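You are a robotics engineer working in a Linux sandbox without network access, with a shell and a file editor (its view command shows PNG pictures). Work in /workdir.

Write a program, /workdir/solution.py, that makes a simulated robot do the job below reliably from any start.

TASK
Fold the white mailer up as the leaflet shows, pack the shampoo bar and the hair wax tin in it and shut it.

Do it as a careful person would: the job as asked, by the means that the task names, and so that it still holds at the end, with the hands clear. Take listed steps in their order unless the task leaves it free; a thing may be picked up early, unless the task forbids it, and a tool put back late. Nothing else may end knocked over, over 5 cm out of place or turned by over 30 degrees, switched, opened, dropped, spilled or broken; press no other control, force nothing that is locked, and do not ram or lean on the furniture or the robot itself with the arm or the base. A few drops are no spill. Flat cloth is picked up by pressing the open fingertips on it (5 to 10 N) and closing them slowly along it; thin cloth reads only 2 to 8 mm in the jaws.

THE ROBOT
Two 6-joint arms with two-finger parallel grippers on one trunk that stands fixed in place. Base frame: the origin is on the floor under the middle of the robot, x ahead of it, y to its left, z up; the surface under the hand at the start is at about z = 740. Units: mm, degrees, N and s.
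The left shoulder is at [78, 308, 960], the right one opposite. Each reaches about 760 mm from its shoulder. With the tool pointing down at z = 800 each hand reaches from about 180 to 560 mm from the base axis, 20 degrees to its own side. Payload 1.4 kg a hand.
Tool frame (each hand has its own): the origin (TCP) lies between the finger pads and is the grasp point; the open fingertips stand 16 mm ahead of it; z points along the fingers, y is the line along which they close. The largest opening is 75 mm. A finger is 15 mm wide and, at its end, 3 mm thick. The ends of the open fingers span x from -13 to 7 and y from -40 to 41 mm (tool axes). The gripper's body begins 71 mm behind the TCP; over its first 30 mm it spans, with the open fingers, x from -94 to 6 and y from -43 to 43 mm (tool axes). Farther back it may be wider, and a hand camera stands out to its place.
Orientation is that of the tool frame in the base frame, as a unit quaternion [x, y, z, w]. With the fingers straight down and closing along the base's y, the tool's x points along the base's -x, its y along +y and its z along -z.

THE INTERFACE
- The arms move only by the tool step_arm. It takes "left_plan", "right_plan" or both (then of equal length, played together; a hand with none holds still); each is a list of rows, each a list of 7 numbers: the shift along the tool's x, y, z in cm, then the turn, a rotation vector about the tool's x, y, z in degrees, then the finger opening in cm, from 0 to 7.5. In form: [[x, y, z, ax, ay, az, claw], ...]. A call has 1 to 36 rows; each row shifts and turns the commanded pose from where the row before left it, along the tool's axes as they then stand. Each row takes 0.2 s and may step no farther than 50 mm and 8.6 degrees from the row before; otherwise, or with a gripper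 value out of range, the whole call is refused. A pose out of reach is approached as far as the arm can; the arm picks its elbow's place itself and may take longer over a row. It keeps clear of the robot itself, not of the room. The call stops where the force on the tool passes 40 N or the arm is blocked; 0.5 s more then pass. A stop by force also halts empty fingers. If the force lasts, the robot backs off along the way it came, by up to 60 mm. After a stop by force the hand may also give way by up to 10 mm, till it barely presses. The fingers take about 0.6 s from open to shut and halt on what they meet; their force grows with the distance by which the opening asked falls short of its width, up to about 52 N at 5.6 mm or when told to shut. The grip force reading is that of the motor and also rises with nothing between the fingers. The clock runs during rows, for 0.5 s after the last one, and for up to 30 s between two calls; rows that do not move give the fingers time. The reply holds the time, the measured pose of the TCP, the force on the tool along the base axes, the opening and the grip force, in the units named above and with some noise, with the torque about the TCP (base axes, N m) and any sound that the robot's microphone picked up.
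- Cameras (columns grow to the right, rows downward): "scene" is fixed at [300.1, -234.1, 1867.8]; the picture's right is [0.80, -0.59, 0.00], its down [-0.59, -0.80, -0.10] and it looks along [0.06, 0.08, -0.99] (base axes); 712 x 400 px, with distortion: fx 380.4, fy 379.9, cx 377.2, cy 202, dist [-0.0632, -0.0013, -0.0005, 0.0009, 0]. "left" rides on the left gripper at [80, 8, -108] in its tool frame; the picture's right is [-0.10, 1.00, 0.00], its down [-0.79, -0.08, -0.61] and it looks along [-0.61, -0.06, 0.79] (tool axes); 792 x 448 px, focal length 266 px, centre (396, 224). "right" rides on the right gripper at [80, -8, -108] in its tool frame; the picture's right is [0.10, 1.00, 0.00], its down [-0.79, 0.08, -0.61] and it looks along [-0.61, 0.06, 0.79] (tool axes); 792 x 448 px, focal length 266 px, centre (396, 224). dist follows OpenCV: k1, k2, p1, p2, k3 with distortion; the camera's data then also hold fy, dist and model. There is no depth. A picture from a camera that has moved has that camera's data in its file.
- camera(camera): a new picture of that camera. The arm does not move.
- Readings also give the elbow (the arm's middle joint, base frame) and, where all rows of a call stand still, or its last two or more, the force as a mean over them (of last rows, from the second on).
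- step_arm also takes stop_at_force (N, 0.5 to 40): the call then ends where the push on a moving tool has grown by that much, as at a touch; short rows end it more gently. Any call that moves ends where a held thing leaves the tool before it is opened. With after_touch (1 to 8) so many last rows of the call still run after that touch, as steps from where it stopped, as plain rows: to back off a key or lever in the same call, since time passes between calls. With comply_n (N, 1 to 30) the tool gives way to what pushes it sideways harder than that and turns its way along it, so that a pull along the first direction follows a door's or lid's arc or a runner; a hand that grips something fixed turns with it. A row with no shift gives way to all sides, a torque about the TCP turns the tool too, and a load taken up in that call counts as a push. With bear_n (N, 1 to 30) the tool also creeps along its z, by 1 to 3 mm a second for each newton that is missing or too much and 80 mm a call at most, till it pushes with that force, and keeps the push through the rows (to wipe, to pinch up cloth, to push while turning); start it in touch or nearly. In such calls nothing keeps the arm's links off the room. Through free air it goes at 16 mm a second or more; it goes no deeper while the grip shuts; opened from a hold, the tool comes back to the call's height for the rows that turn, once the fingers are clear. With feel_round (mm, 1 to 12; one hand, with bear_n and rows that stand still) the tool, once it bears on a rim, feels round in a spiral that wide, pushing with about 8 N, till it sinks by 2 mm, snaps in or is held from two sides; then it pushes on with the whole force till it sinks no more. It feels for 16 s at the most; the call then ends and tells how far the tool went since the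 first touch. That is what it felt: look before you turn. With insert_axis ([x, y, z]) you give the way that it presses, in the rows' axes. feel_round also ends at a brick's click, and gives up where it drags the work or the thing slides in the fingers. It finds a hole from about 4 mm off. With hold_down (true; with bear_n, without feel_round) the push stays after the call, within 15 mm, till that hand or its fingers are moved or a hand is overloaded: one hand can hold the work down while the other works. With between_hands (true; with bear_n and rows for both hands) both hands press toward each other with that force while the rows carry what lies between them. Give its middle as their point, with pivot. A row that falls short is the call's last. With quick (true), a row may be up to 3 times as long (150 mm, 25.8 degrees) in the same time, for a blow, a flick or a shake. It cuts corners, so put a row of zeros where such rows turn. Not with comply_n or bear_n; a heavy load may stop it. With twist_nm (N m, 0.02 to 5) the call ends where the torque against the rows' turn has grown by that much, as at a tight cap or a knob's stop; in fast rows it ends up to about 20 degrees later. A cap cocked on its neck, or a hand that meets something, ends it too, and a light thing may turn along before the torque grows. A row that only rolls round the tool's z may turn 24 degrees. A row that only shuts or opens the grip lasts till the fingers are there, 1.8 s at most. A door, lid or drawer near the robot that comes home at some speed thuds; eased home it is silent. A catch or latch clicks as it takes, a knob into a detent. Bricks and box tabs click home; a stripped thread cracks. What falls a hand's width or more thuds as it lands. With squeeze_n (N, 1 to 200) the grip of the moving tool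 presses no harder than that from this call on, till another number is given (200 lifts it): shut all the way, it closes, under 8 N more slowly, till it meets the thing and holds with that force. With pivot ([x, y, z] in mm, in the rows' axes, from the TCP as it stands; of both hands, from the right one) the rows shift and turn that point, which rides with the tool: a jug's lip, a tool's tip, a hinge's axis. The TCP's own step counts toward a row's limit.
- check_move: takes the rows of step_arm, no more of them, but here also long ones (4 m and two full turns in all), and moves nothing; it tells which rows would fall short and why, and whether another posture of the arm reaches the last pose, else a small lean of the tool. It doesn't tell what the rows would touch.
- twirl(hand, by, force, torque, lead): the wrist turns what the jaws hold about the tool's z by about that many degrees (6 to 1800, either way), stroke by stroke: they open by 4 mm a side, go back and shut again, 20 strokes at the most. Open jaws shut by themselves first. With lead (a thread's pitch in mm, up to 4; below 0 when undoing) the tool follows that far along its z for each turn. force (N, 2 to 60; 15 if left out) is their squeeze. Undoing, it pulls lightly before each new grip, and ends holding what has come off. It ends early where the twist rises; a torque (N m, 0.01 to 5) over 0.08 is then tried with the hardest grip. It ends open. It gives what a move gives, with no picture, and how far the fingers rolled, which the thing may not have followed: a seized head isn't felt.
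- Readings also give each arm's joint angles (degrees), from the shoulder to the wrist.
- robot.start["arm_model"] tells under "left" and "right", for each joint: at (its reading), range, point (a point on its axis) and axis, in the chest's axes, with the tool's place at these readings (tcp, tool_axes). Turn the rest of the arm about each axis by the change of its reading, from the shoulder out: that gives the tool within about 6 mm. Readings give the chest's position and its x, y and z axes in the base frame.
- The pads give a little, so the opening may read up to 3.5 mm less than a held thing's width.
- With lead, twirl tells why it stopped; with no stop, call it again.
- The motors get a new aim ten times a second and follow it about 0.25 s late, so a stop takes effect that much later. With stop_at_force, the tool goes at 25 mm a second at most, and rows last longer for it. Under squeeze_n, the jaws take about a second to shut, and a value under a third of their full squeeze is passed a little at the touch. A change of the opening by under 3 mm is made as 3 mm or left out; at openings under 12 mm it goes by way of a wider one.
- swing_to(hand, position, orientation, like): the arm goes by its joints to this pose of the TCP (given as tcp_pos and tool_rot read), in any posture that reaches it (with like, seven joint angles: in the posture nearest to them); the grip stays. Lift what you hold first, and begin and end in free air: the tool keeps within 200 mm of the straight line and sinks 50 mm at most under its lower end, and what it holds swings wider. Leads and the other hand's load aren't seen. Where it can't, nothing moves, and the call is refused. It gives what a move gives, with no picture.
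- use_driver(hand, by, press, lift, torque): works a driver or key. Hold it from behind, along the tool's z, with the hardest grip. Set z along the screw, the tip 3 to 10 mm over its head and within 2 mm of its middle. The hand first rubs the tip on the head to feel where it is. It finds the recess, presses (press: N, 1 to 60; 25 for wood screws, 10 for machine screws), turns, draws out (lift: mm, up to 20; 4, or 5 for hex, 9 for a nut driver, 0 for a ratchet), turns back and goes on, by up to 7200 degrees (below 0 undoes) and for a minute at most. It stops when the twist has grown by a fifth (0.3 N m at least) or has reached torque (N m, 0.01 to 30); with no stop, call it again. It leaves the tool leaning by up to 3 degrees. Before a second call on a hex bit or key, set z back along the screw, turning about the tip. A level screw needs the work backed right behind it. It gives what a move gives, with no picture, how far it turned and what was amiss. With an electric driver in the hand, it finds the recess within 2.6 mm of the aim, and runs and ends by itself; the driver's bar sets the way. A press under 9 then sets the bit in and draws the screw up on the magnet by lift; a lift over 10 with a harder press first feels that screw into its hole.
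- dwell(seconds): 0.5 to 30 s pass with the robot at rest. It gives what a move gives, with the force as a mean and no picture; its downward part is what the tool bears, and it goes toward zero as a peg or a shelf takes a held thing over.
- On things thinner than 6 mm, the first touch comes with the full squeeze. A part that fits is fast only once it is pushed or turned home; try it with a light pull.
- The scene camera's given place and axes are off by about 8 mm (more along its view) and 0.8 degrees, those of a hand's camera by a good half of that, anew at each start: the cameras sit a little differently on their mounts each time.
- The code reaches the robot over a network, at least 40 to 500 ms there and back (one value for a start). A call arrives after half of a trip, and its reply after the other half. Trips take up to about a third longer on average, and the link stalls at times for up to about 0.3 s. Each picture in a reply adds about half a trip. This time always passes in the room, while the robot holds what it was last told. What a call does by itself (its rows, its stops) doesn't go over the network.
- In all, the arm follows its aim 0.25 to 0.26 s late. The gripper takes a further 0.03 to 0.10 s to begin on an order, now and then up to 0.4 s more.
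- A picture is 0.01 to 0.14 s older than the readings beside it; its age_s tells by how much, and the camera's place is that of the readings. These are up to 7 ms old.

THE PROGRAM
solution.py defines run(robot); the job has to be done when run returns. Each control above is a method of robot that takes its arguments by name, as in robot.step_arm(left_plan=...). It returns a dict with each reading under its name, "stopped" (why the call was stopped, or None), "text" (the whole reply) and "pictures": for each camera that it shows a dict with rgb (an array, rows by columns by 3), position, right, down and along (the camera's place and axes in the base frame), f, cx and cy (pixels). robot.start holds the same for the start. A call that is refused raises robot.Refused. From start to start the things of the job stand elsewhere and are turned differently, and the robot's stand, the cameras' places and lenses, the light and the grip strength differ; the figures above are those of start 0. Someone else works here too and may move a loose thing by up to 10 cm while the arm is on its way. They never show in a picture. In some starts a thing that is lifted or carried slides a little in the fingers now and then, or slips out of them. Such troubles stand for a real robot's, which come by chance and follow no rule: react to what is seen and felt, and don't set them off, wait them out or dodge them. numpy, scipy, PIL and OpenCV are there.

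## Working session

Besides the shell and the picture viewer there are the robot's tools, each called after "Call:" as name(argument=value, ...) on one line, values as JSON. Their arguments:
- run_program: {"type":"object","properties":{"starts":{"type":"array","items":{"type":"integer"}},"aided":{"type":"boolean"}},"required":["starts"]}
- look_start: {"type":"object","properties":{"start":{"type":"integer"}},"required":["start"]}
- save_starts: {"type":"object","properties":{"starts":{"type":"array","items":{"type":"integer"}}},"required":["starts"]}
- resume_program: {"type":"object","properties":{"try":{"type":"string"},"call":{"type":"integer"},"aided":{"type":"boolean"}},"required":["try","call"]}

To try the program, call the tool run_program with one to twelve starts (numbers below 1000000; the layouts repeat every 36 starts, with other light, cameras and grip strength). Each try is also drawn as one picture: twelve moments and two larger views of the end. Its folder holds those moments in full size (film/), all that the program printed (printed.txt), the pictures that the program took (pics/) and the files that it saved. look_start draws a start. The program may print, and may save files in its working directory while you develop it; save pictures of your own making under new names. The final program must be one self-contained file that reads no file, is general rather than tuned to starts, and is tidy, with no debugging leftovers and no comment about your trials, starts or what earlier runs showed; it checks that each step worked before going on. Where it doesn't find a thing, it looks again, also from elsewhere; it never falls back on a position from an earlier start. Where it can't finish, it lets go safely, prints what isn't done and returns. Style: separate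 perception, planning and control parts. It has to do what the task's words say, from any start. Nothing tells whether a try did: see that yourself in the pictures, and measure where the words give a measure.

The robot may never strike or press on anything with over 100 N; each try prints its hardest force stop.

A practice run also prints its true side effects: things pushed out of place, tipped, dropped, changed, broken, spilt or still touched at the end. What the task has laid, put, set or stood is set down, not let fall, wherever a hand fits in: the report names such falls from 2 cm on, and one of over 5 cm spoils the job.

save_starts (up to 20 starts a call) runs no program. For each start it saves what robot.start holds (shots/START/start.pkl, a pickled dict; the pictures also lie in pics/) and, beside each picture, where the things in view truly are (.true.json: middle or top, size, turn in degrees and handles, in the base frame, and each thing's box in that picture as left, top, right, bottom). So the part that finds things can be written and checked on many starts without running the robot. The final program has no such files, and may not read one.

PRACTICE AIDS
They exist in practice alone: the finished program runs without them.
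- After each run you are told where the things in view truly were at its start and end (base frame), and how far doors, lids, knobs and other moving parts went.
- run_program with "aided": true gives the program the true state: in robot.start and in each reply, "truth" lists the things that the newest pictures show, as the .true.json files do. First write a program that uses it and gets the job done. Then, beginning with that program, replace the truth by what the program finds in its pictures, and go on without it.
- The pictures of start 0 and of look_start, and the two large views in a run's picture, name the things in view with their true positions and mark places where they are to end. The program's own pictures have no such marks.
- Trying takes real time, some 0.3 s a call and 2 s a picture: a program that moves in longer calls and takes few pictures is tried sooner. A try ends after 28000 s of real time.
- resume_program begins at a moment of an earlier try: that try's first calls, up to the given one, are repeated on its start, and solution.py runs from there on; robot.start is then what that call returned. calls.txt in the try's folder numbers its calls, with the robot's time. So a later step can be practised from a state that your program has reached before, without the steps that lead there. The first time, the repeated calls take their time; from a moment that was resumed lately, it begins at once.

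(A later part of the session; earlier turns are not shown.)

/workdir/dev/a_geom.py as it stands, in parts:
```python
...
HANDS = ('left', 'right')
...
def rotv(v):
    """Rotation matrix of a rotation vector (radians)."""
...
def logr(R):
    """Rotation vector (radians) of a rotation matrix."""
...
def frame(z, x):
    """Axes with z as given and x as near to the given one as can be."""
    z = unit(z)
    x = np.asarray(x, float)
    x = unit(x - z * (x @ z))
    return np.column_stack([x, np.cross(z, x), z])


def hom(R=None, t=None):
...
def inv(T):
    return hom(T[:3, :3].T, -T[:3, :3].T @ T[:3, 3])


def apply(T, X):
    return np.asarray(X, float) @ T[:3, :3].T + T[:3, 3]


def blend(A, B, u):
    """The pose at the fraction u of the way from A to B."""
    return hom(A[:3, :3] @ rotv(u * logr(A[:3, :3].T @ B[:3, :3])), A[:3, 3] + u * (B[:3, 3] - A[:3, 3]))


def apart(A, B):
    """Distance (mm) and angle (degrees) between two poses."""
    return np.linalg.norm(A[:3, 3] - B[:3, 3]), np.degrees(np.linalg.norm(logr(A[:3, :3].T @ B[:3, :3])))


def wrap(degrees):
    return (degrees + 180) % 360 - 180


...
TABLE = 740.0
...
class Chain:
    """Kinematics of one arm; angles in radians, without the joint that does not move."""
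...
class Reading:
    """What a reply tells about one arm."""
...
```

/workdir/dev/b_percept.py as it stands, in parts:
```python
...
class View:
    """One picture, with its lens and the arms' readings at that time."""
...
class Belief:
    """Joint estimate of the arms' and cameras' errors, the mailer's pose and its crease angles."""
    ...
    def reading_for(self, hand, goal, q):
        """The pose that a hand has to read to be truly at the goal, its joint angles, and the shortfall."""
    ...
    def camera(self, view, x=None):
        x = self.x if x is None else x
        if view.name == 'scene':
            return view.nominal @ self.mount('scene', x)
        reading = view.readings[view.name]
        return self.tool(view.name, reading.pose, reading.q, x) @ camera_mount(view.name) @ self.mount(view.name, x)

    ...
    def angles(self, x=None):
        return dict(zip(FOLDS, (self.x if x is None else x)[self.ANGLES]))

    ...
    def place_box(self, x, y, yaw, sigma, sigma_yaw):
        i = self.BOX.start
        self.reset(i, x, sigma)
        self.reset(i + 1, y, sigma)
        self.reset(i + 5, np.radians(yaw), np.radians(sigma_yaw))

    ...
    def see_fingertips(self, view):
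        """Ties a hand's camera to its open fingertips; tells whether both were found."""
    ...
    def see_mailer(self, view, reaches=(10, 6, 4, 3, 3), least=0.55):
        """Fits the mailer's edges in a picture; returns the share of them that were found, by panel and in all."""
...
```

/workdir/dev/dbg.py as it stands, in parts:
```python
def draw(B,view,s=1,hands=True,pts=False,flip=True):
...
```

View /workdir/tmp/all0.png

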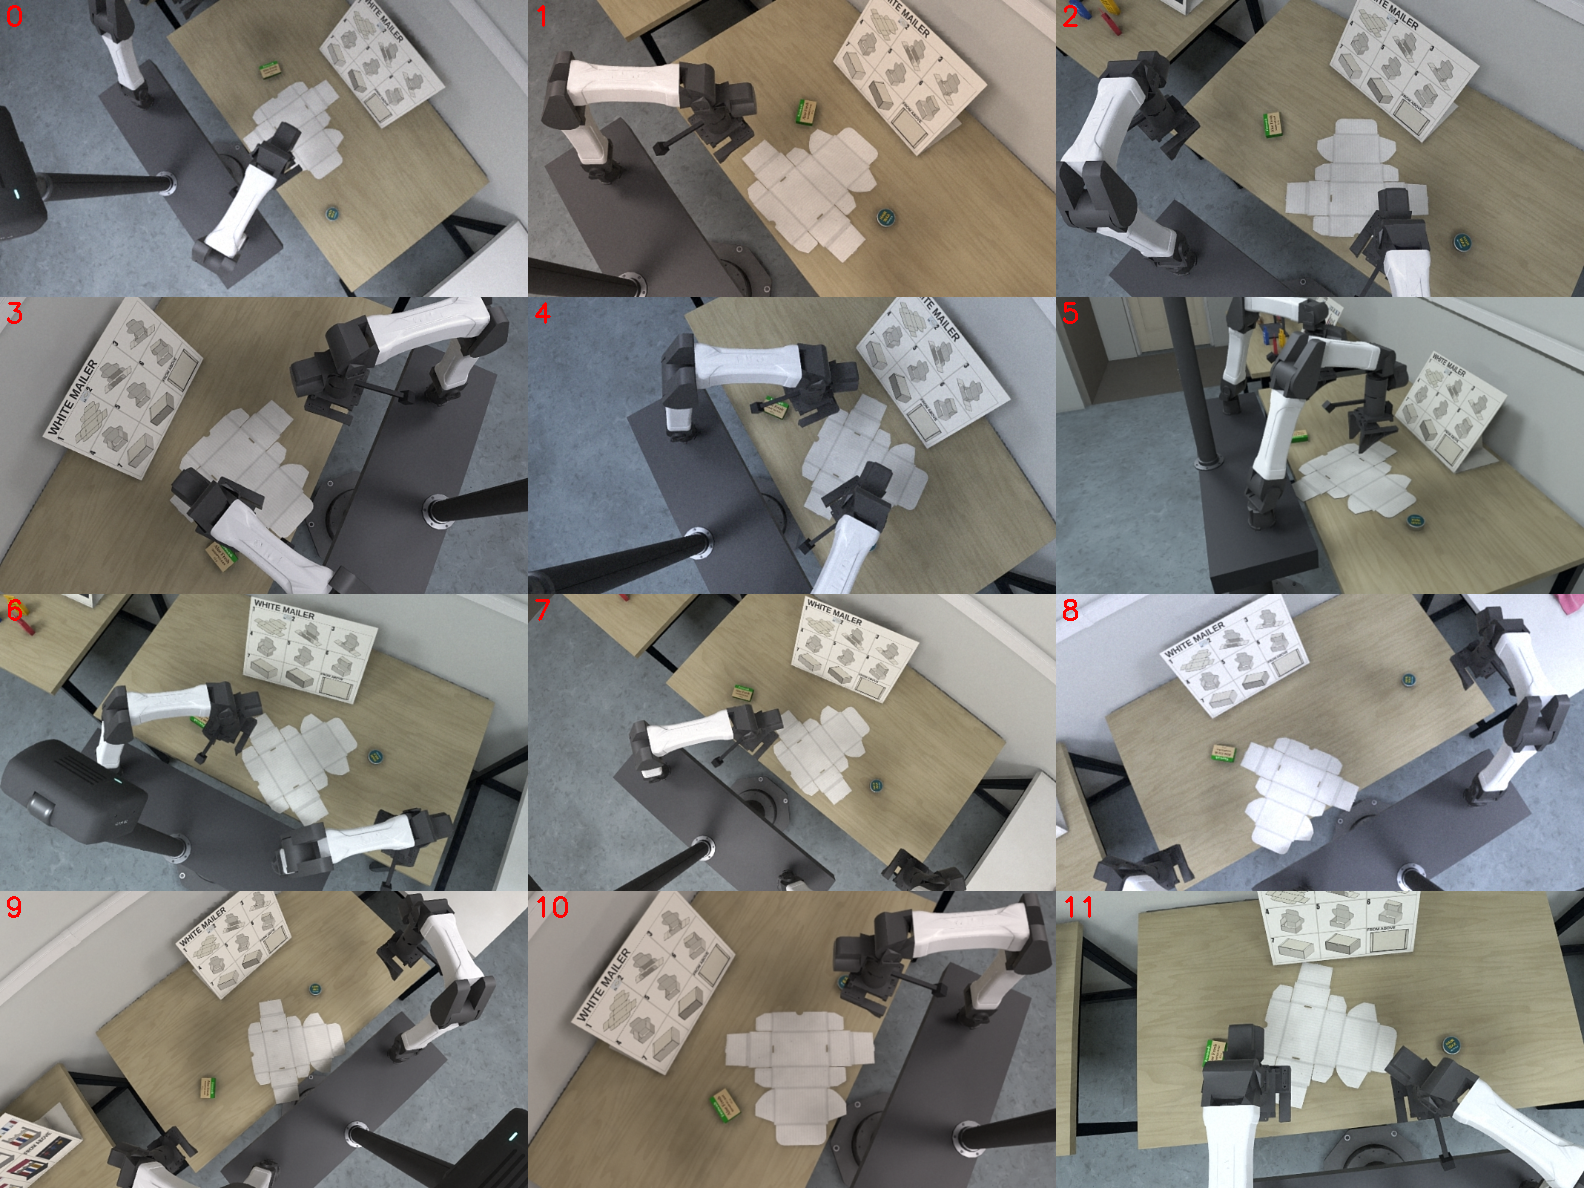

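View /workdir/runs/007_start25/film.png

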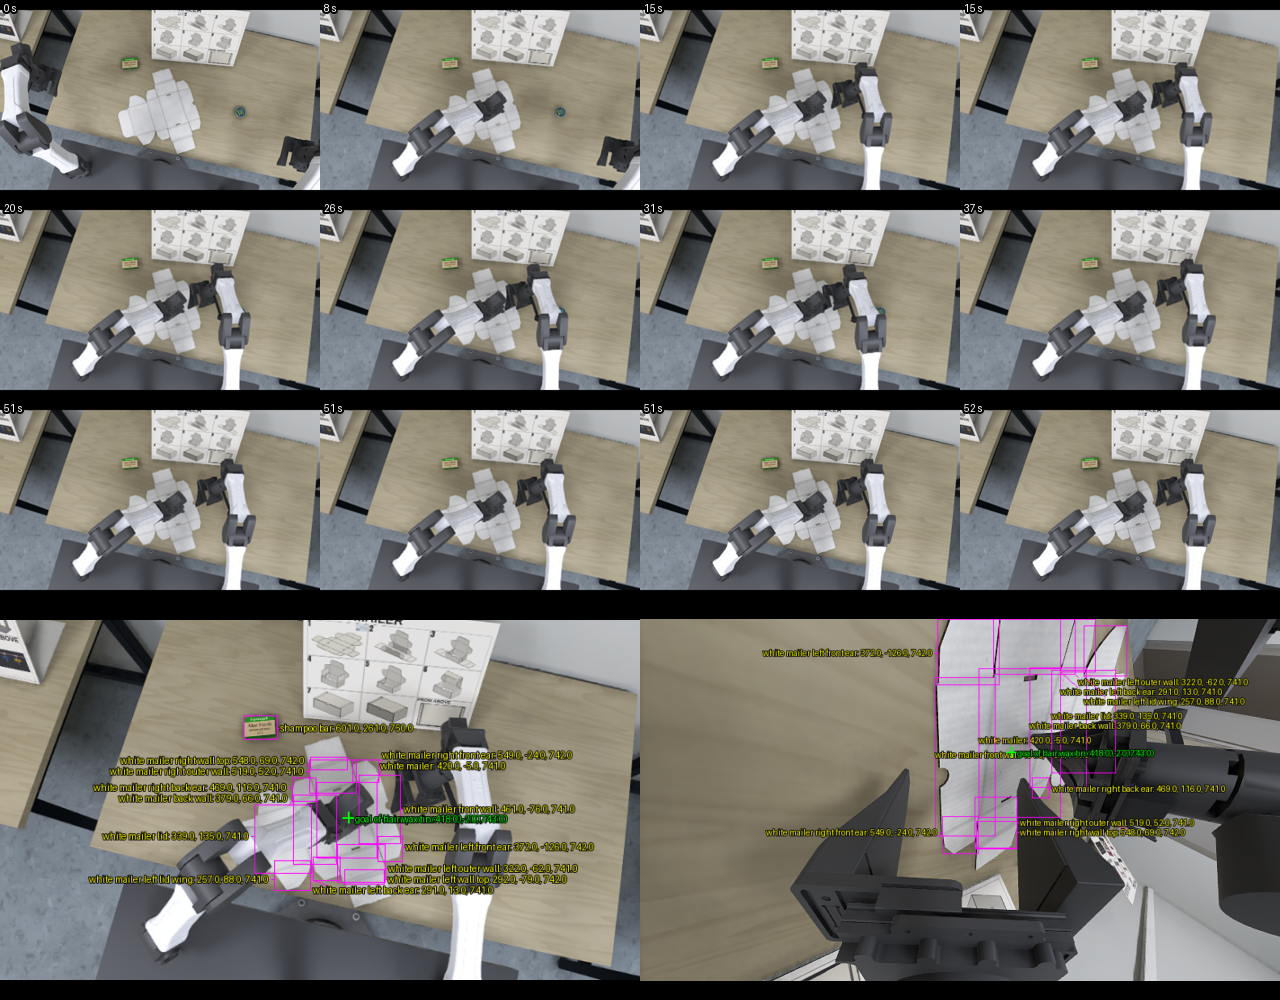

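```bash
cd /workdir && python3 -c "
import numpy as np,json
P=np.load('tmp/poses.npy')
for s,p in enumerate(P):
    d=json.load(open('shots/%d/pics/000_scene.true.json'%s))['things']
    g=lambda n:[t['centre'][:2] for t in d if t['name']==n]
    print(s,p[:2].round(),round(np.degrees(p[2])),g('shampoo bar'),g('hair wax tin'),set(t['name'] for t in d if 'mailer' not in t['name'])-{'shampoo bar','hair wax tin'})
"; cat runs/007_start25/printed.txt | cut -c1-200 | head -60
```

```text
0 [480. -58.] 180 [[527.0, 154.0]] [[380.0, -459.0]] set()
1 [438. -46.] -85 [[620.0, 158.0]] [[585.0, -242.0]] set()
2 [476.  48.] -56 [[521.0, 404.0]] [[539.0, -269.0]] set()
3 [510.  78.] 71 [[416.0, 330.0]] [[341.0, -192.0]] set()
4 [456.  20.] -147 [[330.0, 271.0]] [[370.0, -248.0]] set()
5 [383. -21.] -159 [[275.0, 219.0]] [[477.0, -337.0]] set()
6 [ 349. -161.] -122 [[374.0, 177.0]] [[523.0, -425.0]] set()
7 [458. -86.] -103 [[485.0, 300.0]] [[530.0, -364.0]] set()
8 [409. 152.] 38 [[612.0, 349.0]] [[521.0, -376.0]] set()
9 [368.   1.] 150 [[430.0, 312.0]] [[461.0, -280.0]] set()
10 [439. -51.] 27 [[548.0, 186.0]] [[406.0, -292.0]] set()
11 [541. 217.] 162 [[499.0, 467.0]] [[456.0, -199.0]] set()
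12 [477. -18.] -53 [[516.0, 260.0]] [[473.0, -325.0]] set()
13 [ 433. -151.] 106 [[445.0, 366.0]] [[395.0, -441.0]] set()
14 [451.  14.] -135 [[478.0, 245.0]] [[357.0, -276.0]] set()
15 [325. -92.] -145 [[371.0, 112.0]] [[407.0, -410.0]] set()
16 [445. 158.] 68 [[398.0, 476.0]] [[503.0, -181.0]] set()
17 [395.  86.] -64 [[445.0, 332.0]] [[354.0, -328.0]] set()
18 [359. 124.] 80 [[252.0, 315.0]] [[348.0, -280.0]] set()
19 [474.  43.] -45 [[458.0, 350.0]] [[323.0, -170.0]] set()
20 [ 419. -194.] -75 [[380.0, 303.0]] [[358.0, -434.0]] set()
21 [ 450. -155.] 41 [[531.0, 314.0]] [[394.0, -381.0]] set()
22 [434. -45.] -121 [[490.0, 274.0]] [[410.0, -412.0]] set()
23 [356.  61.] -75 [[451.0, 364.0]] [[496.0, -317.0]] set()
24 [ 377. -125.] -122 [[313.0, 245.0]] [[385.0, -490.0]] set()
25 [420.  -5.] 30 [[601.0, 261.0]] [[477.0, -329.0]] set()
26 [343. -45.] -167 [[443.0, 338.0]] [[366.0, -389.0]] set()
27 [559. -45.] 83 [[530.0, 269.0]] [[461.0, -325.0]] set()
28 [ 467. -164.] -137 [[556.0, 131.0]] [[411.0, -398.0]] set()
29 [ 451. -109.] 39 [[628.0, 161.0]] [[495.0, -358.0]] set()
30 [441. -21.] 136 [[308.0, 391.0]] [[443.0, -283.0]] set()
31 [338. 152.] -131 [[404.0, 411.0]] [[399.0, -132.0]] set()
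32 [401. 131.] -74 [[530.0, 534.0]] [[529.0, -151.0]] set()
33 [375.  95.] 150 [[346.0, 289.0]] [[345.0, -296.0]] set()
34 [ 372. -113.] -85 [[443.0, 149.0]] [[492.0, -302.0]] set()
35 [317. -71.] -89 [[358.0, 288.0]] [[292.0, -452.0]] set()
/workdir/runs/007_start25 True
t=4.3 left cmd [394.8  15.7 835.1] err [-2.7  3.4  0.8] [0.  0.3 0.1] F [-2.6, 2.8, 0.7] w 0.0 
t=7.8 left cmd [394.8  15.7 730.1] err [ 0.3 -2.  26.8] [-0.4 -0.2  0.1] F [-5.9, 6.0, 14.6] w 0.0 
t=11.6 right cmd [ 452.3 -120.6  856.4] err [ 0.6 -1.   1.4] [-0.4 -0.3 -0.2] F [4.9, 0.3, -0.7] w 75.1 
t=14.6 right cmd [ 452.3 -120.6  769.4] err [ 2.9 -2.1  8.2] [-0.2 -0.6 -0.2] F [10.5, 0.5, 1.7] w 74.9 
t=16.4 right cmd [ 447.2 -111.9  769.4] err [ 6.9 -8.   7.9] [-0.4 -0.8 -0.9] F [4.5, -2.2, 2.3] w 75.1 
   tip [ -28.  -135.8    1.2]
   TRUTH M[420.0, -5.0, 741.0] yaw30.0 tilt0
t=17.5 right cmd [ 443.7 -105.9  769.4] err [  9.2 -10.6   7.7] [-1.  -1.6 -0.8] F [5.2, -3.5, 3.5] w 75.1 
   tip [ -27.1 -132.8    1.3]
   TRUTH M[420.0, -5.0, 741.0] yaw30.0 tilt0
t=18.6 right cmd [ 440.7 -100.7  769.4] err [ 10.5 -10.6   7.8] [-1.  -1.9 -0.7] F [6.2, -2.7, 2.4] w 75.1 
   tip [ -25.8 -127.6    1.4]
   TRUTH M[420.0, -5.0, 741.0] yaw30.0 tilt0
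t=19.7 right cmd [437.7 -95.5 769.4] err [ 11.1 -10.1   7.7] [-0.8 -2.2 -0.7] F [6.5, -2.2, 3.2] w 75.1 
   tip [ -24.8 -121.4    1.3]
   TRUTH M[420.0, -5.0, 741.0] yaw30.0 tilt0
t=20.9 right cmd [434.7 -90.3 770.4] err [11.1 -9.1  6.7] [-0.9 -2.2 -0.6] F [4.6, -2.0, 1.7] w 75.1 
   tip [ -24.3 -114.6    1.4]
   TRUTH M[420.0, -5.0, 741.0] yaw30.0 tilt0
t=22.4 right cmd [433.7 -88.6 774.4] err [ 9.7 -6.   2.9] [-0.9 -2.2 -0.1] F [9.4, -0.7, 1.0] w 75.1 
   tip [ -23.7 -109.2    1.6]
   TRUTH M[420.0, -5.0, 741.0] yaw30.0 tilt0
t=23.6 right cmd [433.7 -88.6 778.4] err [ 9.6 -6.1 -1. ] [-0.9 -2.2 -0.1] F [5.9, -0.5, 1.3] w 75.1 
   tip [ -23.9 -109.3    1.7]
   TRUTH M[420.0, -5.0, 741.0] yaw30.0 tilt0
t=24.7 right cmd [433.7 -88.6 782.4] err [ 8.1 -7.1 -4.4] [-1.1 -1.9 -0.1] F [1.6, -0.5, 0.1] w 75.1 
   tip [ -25.9 -109.4    2.3]
   TRUTH M[420.0, -5.0, 741.0] yaw30.0 tilt0
t=25.8 right cmd [432.7 -86.8 786.4] err [ 6.2 -6.9 -5.4] [-1.  -1.6  0. ] F [4.5, -1.3, -1.5] w 75.1 
   tip [ -27.5 -106.1    5.2]
   TRUTH M[420.0, -5.0, 741.0] yaw30.0 tilt0
t=27.0 right cmd [430.7 -83.4 792.4] err [ 0.3 -1.9 -4.8] [-0.6 -0.2  0.2] F [3.5, 0.5, -1.1] w 75.1 
   tip [-30.7 -94.2  11.4]
   TRUTH M[420.0, -5.0, 741.0] yaw30.0 tilt0
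t=28.4 right cmd [427.2 -77.3 798.4] err [ 0.3 -2.3 -4.3] [-0.6  0.1  0.1] F [-3.8, -1.2, -0.3] w 75.1 
   tip [-31.1 -87.4  17.9]
   TRUTH M[420.0, -5.0, 741.0] yaw30.0 tilt0
t=29.6 right cmd [422.2 -68.7 804.4] err [ 4.9 -8.9 -8.6] [-0.8 -0.5 -0.2] F [4.8, -2.3, -2.2] w 74.9 
   tip [-30.3 -85.8  19.8]
   TRUTH M[420.0, -5.0, 741.0] yaw30.0 tilt0
t=30.7 right cmd [417.2 -60.  808.4] err [ 10.  -17.7 -12.4] [-1.4 -1.2 -0.4] F [5.0, -4.3, -2.3] w 74.5 
   tip [-30.1 -86.5  20.2]
   TRUTH M[420.0, -5.0, 741.0] yaw30.0 tilt0
t=32.0 right cmd [412.2 -51.4 810.4] err [ 15.  -26.3 -14.4] [-1.4 -1.2 -0.4] F [5.4, -3.4, -1.8] w 74.5 
   tip [-30.1 -86.5  20.2]
   TRUTH M[420.0, -5.0, 741.0] yaw30.0 tilt0
t=32.9 right cmd [407.2 -42.7 810.4] err [ 20.  -34.9 -14.5] [-1.4 -1.2 -0.4] F [4.5, -4.6, -2.2] w 74.5 
   tip [-30.  -86.4  20.1]
   TRUTH M[420.0, -5.0, 741.0] yaw30.0 tilt0
t=36.7 right cmd [ 452.3 -120.6  810.4] err [  9.9 -19.1  -2.3] [-0.1 -0.1  0.1] F [-14.4, -1.2, 1.7] w 75.1 
   TRUTH M[420.0, -5.0, 741.0] yaw30.0 tilt0
   TRUTH M[420.0, -5.0, 741.0] yaw30.0 tilt0
   TRUTH M[420.0, -5.0, 741.0] yaw30.0 tilt0
```

```bash
cd /workdir && cat > dev/d_control.py <<'EOF'

# ---------------------------------------------------------------- control

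class Rig:
    """The arms and cameras, moved and read in true poses."""

    def __init__(self, robot):
        self.robot = robot
        self.chains = {h: Chain(robot.start, h) for h in HANDS}
        self.belief = Belief(self.chains)
        self.take(robot.start)
        self.command = {h: self.readings[h].pose for h in HANDS}
        self.posture = {h: self.readings[h].q for h in HANDS}
        self.opening = {h: min(75.0, self.readings[h].opening) for h in HANDS}

    def take(self, reply):
        self.readings = {h: Reading(reply, h) for h in HANDS}

    def tool(self, hand):
        """Where the hand is."""
        return self.belief.tool(hand, self.readings[hand].pose, self.readings[hand].q)

    def aim(self, hand):
        """Where the hand was last told to be."""
        return self.belief.tool(hand, self.command[hand], self.posture[hand])

    def look(self, camera):
        return View(camera, self.robot.camera(camera=camera)['pictures'][camera], self.readings)

    def play(self, paths, step=20.0, swing=6.0, rest=0, **options):
        """Takes the hands through lists of (pose, opening) of equal length; tells whether they got through."""
        rows = {h: [] for h in paths}
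        now = {h: (self.aim(h), self.opening[h]) for h in paths}
        command, posture = dict(self.command), dict(self.posture)
        for goals in zip(*paths.values()):
            goals = {h: (T, now[h][1] if w is None else w) for h, (T, w) in zip(paths, goals)}
            n = max(int(np.ceil(np.max(np.array(apart(now[h][0], goals[h][0])) / (step, swing)))) for h in paths)
            n = max(n, 1)
            for h in paths:
                for u in np.arange(1, n + 1) / n:
                    pose, posture[h], _ = self.belief.reading_for(h, blend(now[h][0], goals[h][0], u), posture[h])
                    D = inv(command[h]) @ pose
                    width = np.clip(now[h][1] + u * (goals[h][1] - now[h][1]), 0, 75)
                    rows[h].append(([*D[:3, 3] / 10, *np.degrees(logr(D[:3, :3])), width / 10], pose, posture[h]))
                    command[h] = pose
            now = goals
        for h in paths:
            rows[h] += [([0] * 6 + rows[h][-1][0][6:], command[h], posture[h])] * rest
        for i in range(0, len(next(iter(rows.values()))), 36):
            part = {h: rows[h][i:i + 36] for h in paths}
            reply = self.robot.step_arm(**{h + '_plan': [[float(v) for v in r[0]] for r in part[h]] for h in part},
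                                        **options)
            self.take(reply)
            for h in paths:
                row, self.command[h], self.posture[h] = part[h][-1]
                self.opening[h] = row[6] * 10
            if reply['stopped'] or 'short' in reply['text']:
                for h in paths:
                    self.command[h], self.posture[h] = self.readings[h].pose, self.readings[h].q
                return False
        return True

    def move(self, hand, pose=None, opening=None, **options):
        return self.play({hand: [(self.aim(hand) if pose is None else pose, opening)]}, **options)

    def settle(self, hand, goal, tolerance=1.0, tries=4):
        """Works off what the joints' friction leaves between a free hand and its goal."""
        for _ in range(tries):
            at = self.tool(hand)
            error = goal[:3, 3] - at[:3, 3]
            if np.linalg.norm(error) < tolerance:
                break
            self.move(hand, hom(t=np.clip(error, -8, 8)) @ self.aim(hand))
EOF
cat > dev/y_dev.py <<'EOF'

# ================================================================ DEV HARNESS
import pickle, os, time, glob
LOGF = open('log.txt', 'w')
def log(*a):
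    print(*a, file=LOGF, flush=True)
def say(*a):
    log(*a); print(*a)
np.set_printoptions(suppress=True, precision=1, linewidth=200)
class Spy:
    def __init__(s, robot, n=0):
        s._r = robot; s.n = n; s.start = robot.start; s.Refused = robot.Refused; s.truth = robot.start.get('truth', []); s.t = 0; s.last = robot.start
        s.txt = open('texts.txt', 'w')
    def __getattr__(s, name):
        f = getattr(s._r, name)
        def g(**kw):
            r = f(**kw); s.n += 1
            print(s.n, name, {k: (len(v) if k.endswith('plan') else v) for k, v in kw.items()}, '\n', r['text'], file=s.txt, flush=True)
            if r.get('truth'): s.truth = r['truth']
            if 't' in r: s.t = r['t']; s.last = r
            s.reply = r
            return r
        return g
SHORT = {'front wall':'front','back wall':'back','lid':'lid','tuck flap':'tuck'}
for w, c in (('right','R'),('left','L')):
    SHORT.update({w+' outer wall':'outer'+c, w+' wall top':'top'+c, w+' inner wall':'inner'+c, w+' back ear':'backear'+c, w+' front ear':'frontear'+c, w+' lid wing':'wing'+c})
def truth_of(spy):
    ang = {}; box = None
    for t in spy.truth:
        n = t['name'].replace('white mailer', '').strip()
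        if n == '': box = (*t['centre'], t['yaw'], t['tilt'])
        elif n in SHORT: ang[SHORT[n]] = t['now']
    return box, ang
def tr(rig):
    box, ang = truth_of(rig.robot)
    return 'T%s ' % (list(box) if box else '') + ' '.join('%s=%.0f' % kv for kv in ang.items() if abs(kv[1]) > 0.6)
def be(rig):
    B = rig.belief; b = B.x[B.BOX]
    return 'B[%.1f %.1f %.1f yaw %.1f tilt %.1f] ' % (*b[:3], wrap(np.degrees(b[5])), np.degrees(np.hypot(b[3], b[4]))) + ' '.join('%s=%.0f' % kv for kv in B.angles().items() if abs(kv[1]) > 0.6)
def keep(rig, obj=None):
    spy = rig.robot; rig.robot = None
    pickle.dump((rig, obj), open('ck_%d.pkl' % spy.n, 'wb')); rig.robot = spy
    log('checkpoint', spy.n)
def restore(robot, run, call):
    rig, obj = pickle.load(open(glob.glob('/workdir/runs/%s*/ck_%d.pkl' % (run, call))[0], 'rb'))
    rig.robot = Spy(robot, call)
    return rig, obj
def stash(rig, view):
    """Keeps what is needed to fit this picture again offline."""
    v = dict(view.__dict__); v.pop('blue'); v['rgb'] = np.clip(v['rgb'], 0, 255).astype('uint8')
    pickle.dump((v, rig.belief, truth_of(rig.robot)), open('v_%03d.pkl' % rig.robot.n, 'wb'))
def snap(rig, cam, fit=False, **kw):
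    v = rig.look(cam); stash(rig, v); sh = None
    if fit:
        sh = rig.belief.see_mailer(v, **kw); log('  fit', rig.robot.n, cam, 'share %.2f' % sh['all'], be(rig))
    cv2.imwrite('o_%03d.jpg' % rig.robot.n, draw(rig.belief, v))
    return v
def Mf(rig):
    """mailer frame with z=0 on the table"""
    b = rig.belief.x[rig.belief.BOX]
    return hom(rotv([0, 0, b[5]]), [b[0], b[1], TABLE])
def at_tip(R, p, tip):
    return hom(R, np.asarray(p, float) - R @ np.asarray(tip, float))
def show(rig, h, tip, tag=''):
    M = inv(Mf(rig)); r = rig.readings[h]
    log('%d t=%.0f %s %s tip' % (rig.robot.n, rig.robot.t, tag, h[0]), apply(M @ rig.tool(h), tip), 'aim', apply(M @ rig.aim(h), tip), 'F', M[:3, :3] @ r.force, 'w%.1f' % r.opening, tr(rig))
def calibrate(rig):
    m = truth_of(rig.robot)[0]
    B = rig.belief; B.place_box(m[0], m[1], m[3], 1, 0.5)
    C = apply(Mf(rig), [0, 30, 0])
    rig.play({h: [(hom(frame([0, 0, -1], [-1, 0, 0]), [300, s * 330, 950]), 75)] for h, s in zip(HANDS, (1, -1))}, step=40, swing=8)
    for h, s in zip(HANDS, (1, -1)):
        for i, (dx, dy, z, zx, zy, a) in enumerate([(-60, 60, 900, 0, 0, 0), (-30, 60, 850, 0.2, -0.5, 50), (-60, 130, 800, 0.2, -0.6, 90), (-90, 0, 810, 0.6, 0, -10), (-60, 30, 810, 0.1, -0.1, 40)]):
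            R = frame([zx, zy * s, -1], [-np.cos(np.radians(a)), s * np.sin(np.radians(a)), 0])
            rig.move(h, hom(R, [C[0] + dx, C[1] + s * dy, z]), step=40, swing=8)
            v = rig.look(h); stash(rig, v)
            ft = B.see_fingertips(v) if i < 3 else None
            sh = B.see_mailer(v, reaches=(30, 25, 20, 15, 10, 6, 4, 3, 3) if i < 3 else (15, 10, 6, 4, 3, 3))
            log('cal', h, i, ft, 'share %.2f' % sh['all'], be(rig))
            cv2.imwrite('o_%03d.jpg' % rig.robot.n, draw(B, v))
        rig.move(h, hom(frame([0, 0, -1], [-1, 0, 0]), [300, s * 330, 900]), step=40, swing=8)
    snap(rig, 'scene', True, reaches=(12, 10, 6, 4, 3, 2))
    for h in HANDS: log(h, np.degrees(B.x[B.PART[h]][:6]), B.x[B.PART[h]][16:19], B.x[B.PART[h]][22:])
EOF
cat > dev/e4.py <<'EOF'
def run(robot):
    rig = Rig(Spy(robot))
    calibrate(rig)
    keep(rig)
EOF
cat > mk.sh <<'EOF'
#!/bin/sh
cd /workdir; cat dev/a_geom.py dev/b_percept.py dev/d_control.py dev/dbg.py dev/y_dev.py "$@" > solution.py; python3 -m py_compile solution.py
EOF
cat > dev/mo.py <<'EOF'
import sys,glob,cv2,numpy as np,os
run=sorted(glob.glob('/workdir/runs/%s*'%(sys.argv[1] if '_' in sys.argv[1] else '%03d_'%int(sys.argv[1]))))[0]
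sel=sys.argv[2:]; cols=2; raw=False
if sel and sel[0]=='raw': raw=True; sel=sel[1:]
if sel and sel[0].startswith('c'): cols=int(sel[0][1:]); sel=sel[1:]
fs=sorted(glob.glob(run+'/o_*.jpg')); num=lambda f:int(os.path.basename(f)[2:-4].split('_')[0])
if sel and ':' in sel[0]:
    a,b=sel[0].split(':'); fs=[f for f in fs if int(a or 0)<=num(f)<=int(b or 9999)]
elif sel: fs=[f for s in sel for f in fs if num(f)==int(s)]
ims=[]
for f in fs:
    i=cv2.imread(f)
    if raw:
        import pickle; sys.path.insert(0,'/workdir')
        g=glob.glob(run+'/pics/%03d_*.png'%num(f))
        if g:
            i=cv2.imread(g[0]); i=i if 'scene' in g[0] else i[::-1,::-1].copy()
    i=cv2.resize(i,(792,448)); cv2.putText(i,str(num(f)),(5,25),0,0.8,(0,0,255),2); ims.append(i)
while len(ims)%cols: ims.append(np.zeros_like(ims[0]))
im=np.vstack([np.hstack(ims[i:i+cols]) for i in range(0,len(ims),cols)])
s=min(1,1584/im.shape[1]); im=cv2.resize(im,None,fx=s,fy=s,interpolation=cv2.INTER_AREA)
cv2.imwrite('/workdir/tmp/a.png',im); print([num(f) for f in fs])
EOF
./mk.sh dev/e4.py
```

```text
(no output)
```

Call:
run_program(starts=[23], aided=true)

```text
start 23: the program crashed; ended at 4 s after 3 calls; force stops 0; side effects: none; picture: runs/009_start23/film.png
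truly, at the start (base frame, mm): white mailer middle [356.0, 61.0, 741.0], turned -75.0 degrees; shampoo bar middle [451.0, 364.0, 750.0], turned 131.0 degrees; white mailer inside top [360.0, 62.0, 743.0], turned -75.0 degrees; hair wax tin middle [496.0, -317.0, 749.0], turned 152.0 degrees; white mailer left inner wall middle [311.0, 236.0, 741.0], turned to -0.0 degrees (shut 90.0, open 0.0); white mailer left wall top middle [319.0, 204.0, 741.0], turned to -0.0 degrees (shut 90.0, open 0.0); white mailer right inner wall middle [402.0, -114.0, 741.0], turned to -0.0 degrees (shut 90.0, open 0.0); white mailer left outer wall middle [328.0, 171.0, 741.0], turned to -0.0 degrees (shut 90.0, open 0.0)
truly, at the end (base frame, mm): white mailer middle [356.0, 61.0, 741.0], turned -75.0 degrees; shampoo bar middle [451.0, 364.0, 750.0], turned 131.0 degrees; white mailer inside top [360.0, 62.0, 743.0], turned -75.0 degrees; hair wax tin middle [496.0, -317.0, 749.0], turned 152.0 degrees; white mailer left outer wall middle [328.0, 171.0, 741.0], turned to -0.0 degrees (shut 90.0, open 0.0); white mailer left front ear middle [253.0, 140.0, 741.0], turned to -0.0 degrees (shut 90.0, open 0.0); white mailer left wall top middle [319.0, 204.0, 741.0], turned to -0.0 degrees (shut 90.0, open 0.0); white mailer front wall middle [277.0, 41.0, 741.0], turned to 0.0 degrees (shut 90.0, open 0.0); white mailer left back ear middle [408.0, 181.0, 741.0], turned to 0.0 degrees (shut 90.0, open 0.0); white mailer left inner wall middle [311.0, 236.0, 741.0], turned to -0.0 degrees (shut 90.0, open 0.0); white mailer back wall middle [436.0, 82.0, 741.0], turned to -0.0 degrees (shut 90.0, open 0.0); white mailer right front ear middle [304.0, -58.0, 741.0], turned to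 -0.0 degrees (shut 90.0, open 0.0); white mailer right outer wall middle [385.0, -49.0, 741.0], turned to -0.0 degrees (shut 90.0, open 0.0); white mailer left lid wing middle [490.0, 193.0, 741.0], turned to 0.0 degrees (shut 90.0, open 0.0); white mailer lid middle [513.0, 102.0, 741.0], turned to -0.0 degrees (shut 90.0, open 0.0); white mailer right back ear middle [460.0, -18.0, 741.0], turned to 0.0 degrees (shut 90.0, open 0.0)
truly, parts that move: white mailer left inner wall turns from 90 (shut) to 0 (open) degrees: -0 at the start, -0 to -0 on the way, -0 at the end; white mailer left wall top turns from 90 (shut) to 0 (open) degrees: -0 at the start, -0 to -0 on the way, -0 at the end; white mailer right inner wall turns from 90 (shut) to 0 (open) degrees: -0 at the start, -0 to -0 on the way, -0 at the end; white mailer left outer wall turns from 90 (shut) to 0 (open) degrees: -0 at the start, -0 to -0 on the way, -0 at the end; white mailer left back ear turns from 90 (shut) to 0 (open) degrees: 0 at the start, 0 to 0 on the way, 0 at the end; white mailer left front ear turns from 90 (shut) to 0 (open) degrees: -0 at the start, -0 to -0 on the way, -0 at the end; white mailer left lid wing turns from 90 (shut) to 0 (open) degrees: 0 at the start, 0 to 0 on the way, 0 at the end; white mailer right wall top turns from 90 (shut) to 0 (open) degrees: -0 at the start, -0 to -0 on the way, -0 at the end
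Traceback (most recent call last):
  File "solution.py", line 758, in run
    calibrate(rig)
    ~~~~~~~~~^^^^^
  File "solution.py", line 748, in calibrate
    v = rig.look(h); stash(rig, v)
                     ~~~~~^^^^^^^^
  File "solution.py", line 723, in stash
    pickle.dump((v, rig.belief, truth_of(rig.robot)), open('v_%03d.pkl' % rig.robot.n, 'wb'))
    ~~~~~~~~~~~^^^^^^^^^^^^^^^^^^^^^^^^^^^^^^^^^^^^^^^^^^^^^^^^^^^^^^^^^^^^^^^^^^^^^^^^^^^^^^
_pickle.PicklingError: Can't pickle <class '<run_path>.Reading'>: import of module '<run_path>' failed
```

```bash
cd /workdir && echo "__name__ = 'prog'" > dev/head.py && cat > dev/tail.py <<'EOF'
import sys as _s, types as _t
_m = _t.ModuleType('prog'); _m.__dict__.update(globals()); _s.modules['prog'] = _m
EOF
cat > mk.sh <<'EOF'
#!/bin/sh
cd /workdir; cat dev/head.py dev/a_geom.py dev/b_percept.py dev/d_control.py dev/dbg.py dev/y_dev.py "$@" dev/tail.py > solution.py; python3 -m py_compile solution.py
EOF
sed -i "s/^LOGF = open('log.txt', 'w')/LOGF = open('log.txt', 'w') if '\/runs\/' in os.getcwd() else None/" dev/y_dev.py
./mk.sh dev/e4.py
```

```text
(no output)
```

Call:
run_program(starts=[23], aided=true)

```text
start 23: the program ran to its end; ended at 30 s after 24 calls; force stops 0; side effects: none; picture: runs/010_start23/film.png
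truly, at the start (base frame, mm): white mailer middle [356.0, 61.0, 741.0], turned -75.0 degrees; shampoo bar middle [451.0, 364.0, 750.0], turned 131.0 degrees; white mailer inside top [360.0, 62.0, 743.0], turned -75.0 degrees; hair wax tin middle [496.0, -317.0, 749.0], turned 152.0 degrees; white mailer left inner wall middle [311.0, 236.0, 741.0], turned to -0.0 degrees (shut 90.0, open 0.0); white mailer left wall top middle [319.0, 204.0, 741.0], turned to -0.0 degrees (shut 90.0, open 0.0); white mailer right inner wall middle [402.0, -114.0, 741.0], turned to -0.0 degrees (shut 90.0, open 0.0); white mailer left outer wall middle [328.0, 171.0, 741.0], turned to -0.0 degrees (shut 90.0, open 0.0)
truly, at the end (base frame, mm): white mailer middle [356.0, 61.0, 741.0], turned -75.0 degrees; shampoo bar middle [451.0, 364.0, 750.0], turned 131.0 degrees; white mailer inside top [360.0, 62.0, 743.0], turned -75.0 degrees; hair wax tin middle [496.0, -317.0, 749.0], turned 152.0 degrees; white mailer left inner wall middle [311.0, 236.0, 741.0], turned to -0.0 degrees (shut 90.0, open 0.0); white mailer left wall top middle [319.0, 204.0, 741.0], turned to -0.0 degrees (shut 90.0, open 0.0); white mailer left outer wall middle [328.0, 171.0, 741.0], turned to -0.0 degrees (shut 90.0, open 0.0); white mailer left back ear middle [408.0, 181.0, 741.0], turned to 0.0 degrees (shut 90.0, open 0.0); white mailer left front ear middle [253.0, 140.0, 741.0], turned to -0.0 degrees (shut 90.0, open 0.0); white mailer left lid wing middle [490.0, 193.0, 741.0], turned to 0.0 degrees (shut 90.0, open 0.0); white mailer right inner wall middle [402.0, -114.0, 741.0], turned to -0.0 degrees (shut 90.0, open 0.0); white mailer right wall top middle [393.0, -82.0, 741.0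], turned to -0.0 degrees (shut 90.0, open 0.0); white mailer right front ear middle [304.0, -58.0, 741.0], turned to -0.0 degrees (shut 90.0, open 0.0); white mailer back wall middle [436.0, 82.0, 741.0], turned to -0.0 degrees (shut 90.0, open 0.0); white mailer front wall middle [277.0, 41.0, 741.0], turned to 0.0 degrees (shut 90.0, open 0.0); white mailer right outer wall middle [385.0, -49.0, 741.0], turned to -0.0 degrees (shut 90.0, open 0.0)
truly, parts that move: white mailer left inner wall turns from 90 (shut) to 0 (open) degrees: -0 at the start, -0 to -0 on the way, -0 at the end; white mailer left wall top turns from 90 (shut) to 0 (open) degrees: -0 at the start, -0 to -0 on the way, -0 at the end; white mailer right inner wall turns from 90 (shut) to 0 (open) degrees: -0 at the start, -0 to -0 on the way, -0 at the end; white mailer left outer wall turns from 90 (shut) to 0 (open) degrees: -0 at the start, -0 to -0 on the way, -0 at the end; white mailer left back ear turns from 90 (shut) to 0 (open) degrees: 0 at the start, 0 to 0 on the way, 0 at the end; white mailer left front ear turns from 90 (shut) to 0 (open) degrees: -0 at the start, -0 to -0 on the way, -0 at the end; white mailer left lid wing turns from 90 (shut) to 0 (open) degrees: 0 at the start, 0 to 0 on the way, 0 at the end; white mailer right wall top turns from 90 (shut) to 0 (open) degrees: -0 at the start, -0 to -0 on the way, -0 at the end
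```

```bash
cd /workdir && cat runs/010*/log.txt; head -30 runs/010*/texts.txt | cut -c1-400; python3 dev/mo.py 10 c3
```

```text
cal left 0 True share 0.92 B[356.2 61.0 741.5 yaw -75.1 tilt 0.0] 
cal left 1 True share 0.96 B[356.2 61.0 741.5 yaw -75.2 tilt 0.0] 
cal left 2 True share 0.95 B[356.2 61.0 741.4 yaw -75.4 tilt 0.0] 
cal left 3 None share 0.97 B[356.2 61.1 741.5 yaw -75.5 tilt 0.0] 
cal left 4 None share 0.94 B[356.2 61.0 741.5 yaw -75.4 tilt 0.0] 
cal right 0 True share 0.96 B[356.4 61.0 741.5 yaw -75.4 tilt 0.0] 
cal right 1 True share 0.98 B[356.3 61.0 741.5 yaw -75.5 tilt 0.0] 
cal right 2 True share 0.97 B[356.4 61.0 741.4 yaw -75.5 tilt 0.0] 
cal right 3 None share 0.95 B[356.3 61.0 741.4 yaw -75.5 tilt 0.1] 
cal right 4 None share 0.95 B[356.4 61.0 741.4 yaw -75.5 tilt 0.1] 
  fit 24 scene share 1.00 B[356.4 61.0 741.4 yaw -75.5 tilt 0.1] 
left [-0.2 -0.2  0.3 -4.   0.1 -0.3] [-15.5  -0.9   1.6] [-2.7 -3.3  7.5]
right [ 0.4 -0.3  0.1 -1.8  2.5 -0. ] [-7.8  3.   0.6] [-4.1  2.2  3.7]
checkpoint 24
1 step_arm {'left_plan': 6, 'right_plan': 6} 
 t: 1.8
left_tcp_pos: [299.3, 331.7, 950.1]
left_tool_rot: [0.003, 1.0, -0.002, -0.002]
left_force: [1.3, 1.1, 0.2]
left_wrist_torque: [0.05, 0.01, 0.0]
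left_gripper_width: 75.0
left_grasp_force: 0.1
left_joint angles: [-6.5, 3.4, 0.0, 107.9, 68.8, 89.9, -6.7]
left_elbow: [95.0, 304.0, 1224.0]
right_tcp_pos: [300.9, -332.2, 949.8]
right_tool_rot: [-0.001, 1.0, -0.002, -0.002]
right_force: [4.3, -1.1, 1.6]
right_wrist_torque: [0.02, 0.05, 0.1]
right_gripper_width: 75.0
right_grasp_force: 0.0
right_joint angles: [-6.3, 3.9, 0.0, 107.5, 68.9, 90.2, -6.4]
right_elbow: [98.1, -303.9, 1223.0]
left joints allow a turn about the tool's z of: [120.0, -130.0]
right joints allow a turn about the tool's z of: [130.0, -120.0]
chest position: [0.0, 0.1, 959.9]
chest axes: [[1.0, 0.0, 0.0], [0.0, 1.0, 0.0], [0.0, 0.0, 1.0]]
2 step_arm {'left_plan': 6} 
 t: 3.6
left_tcp_pos: [323.3, 129.2, 899.2]
left_tool_rot: [0.002, 1.0, -0.005, -0.005]
left_force: [-5.1, 4.1, -0.2]
left_wrist_torque: [-0.05, 0.07, -0.1]
left_gripper_width: 75.0
left_grasp_force: 0.0
[3, 5, 7, 9, 11, 14, 16, 18, 20, 22, 24]
```

View /workdir/tmp/a.png

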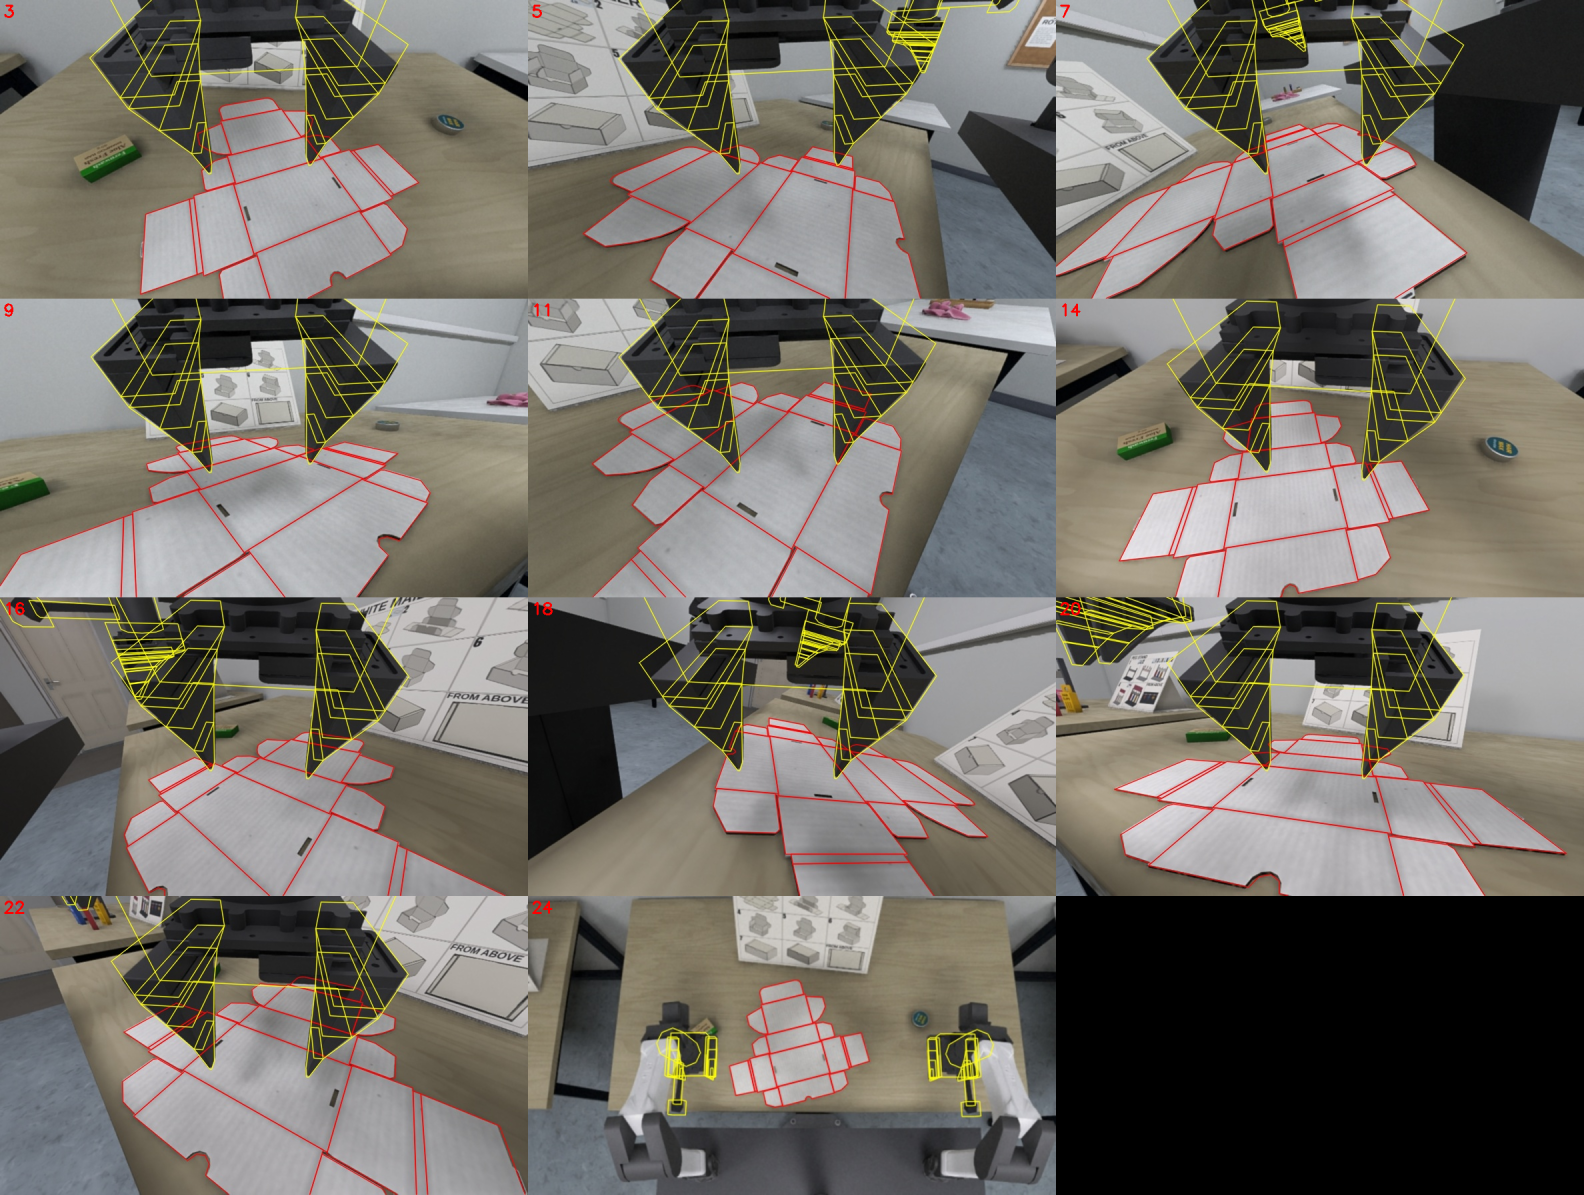

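```bash
cd /workdir && cat > dev/e5.py <<'EOF'
def run(robot):
    rig, _ = restore(robot, '010', 24)
    M = Mf(rig); S = np.sin; C = np.cos; rad = np.radians
    RL = frame([S(rad(30)), 0.1, -C(rad(30))], [0, -1, 0]); tl = [3, 0, 16]
    rig.move('left', M @ at_tip(RL, [-55, 15, 80], tl), 0)
    rig.move('left', M @ at_tip(RL, [-55, 15, 10], tl), step=10)
    for z in (6, 3, 0, -3, -8, -22):
        rig.move('left', M @ at_tip(RL, [-55, 15, z], tl), step=5); show(rig, 'left', tl, 'press')
    t = rad(15)
    RR = frame([-0.1, S(t), -C(t)], [1, 0, 0]); w = 50
    tp = [4, -w / 2 * np.sign(RR[1, 1]), 16]
    rig.move('right', M @ at_tip(RR, [50, -122, 60], tp), w)
    snap(rig, 'right', True)
    rig.move('right', M @ at_tip(RR, [50, -122, 10], tp), step=10)
    for z in (6, 3, 0, -3, -6):
        rig.move('right', M @ at_tip(RR, [50, -122, z], tp), step=5); show(rig, 'right', tp, 'down')
    snap(rig, 'right', True); snap(rig, 'left', True)
    for y, z in [(-116, -5), (-110, -5), (-104, -5), (-98, -5), (-93, -4), (-93, 0), (-93, 4), (-93, 8), (-93, 12), (-92, 16), (-90, 22)]:
        rig.move('right', M @ at_tip(RR, [50, y, z], tp), step=3); show(rig, 'right', tp, 'push')
        if (y, z) in ((-93, -4), (-93, 12), (-90, 22)): snap(rig, 'right')
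    keep(rig)
EOF
./mk.sh dev/e5.py
```

```text
(no output)
```

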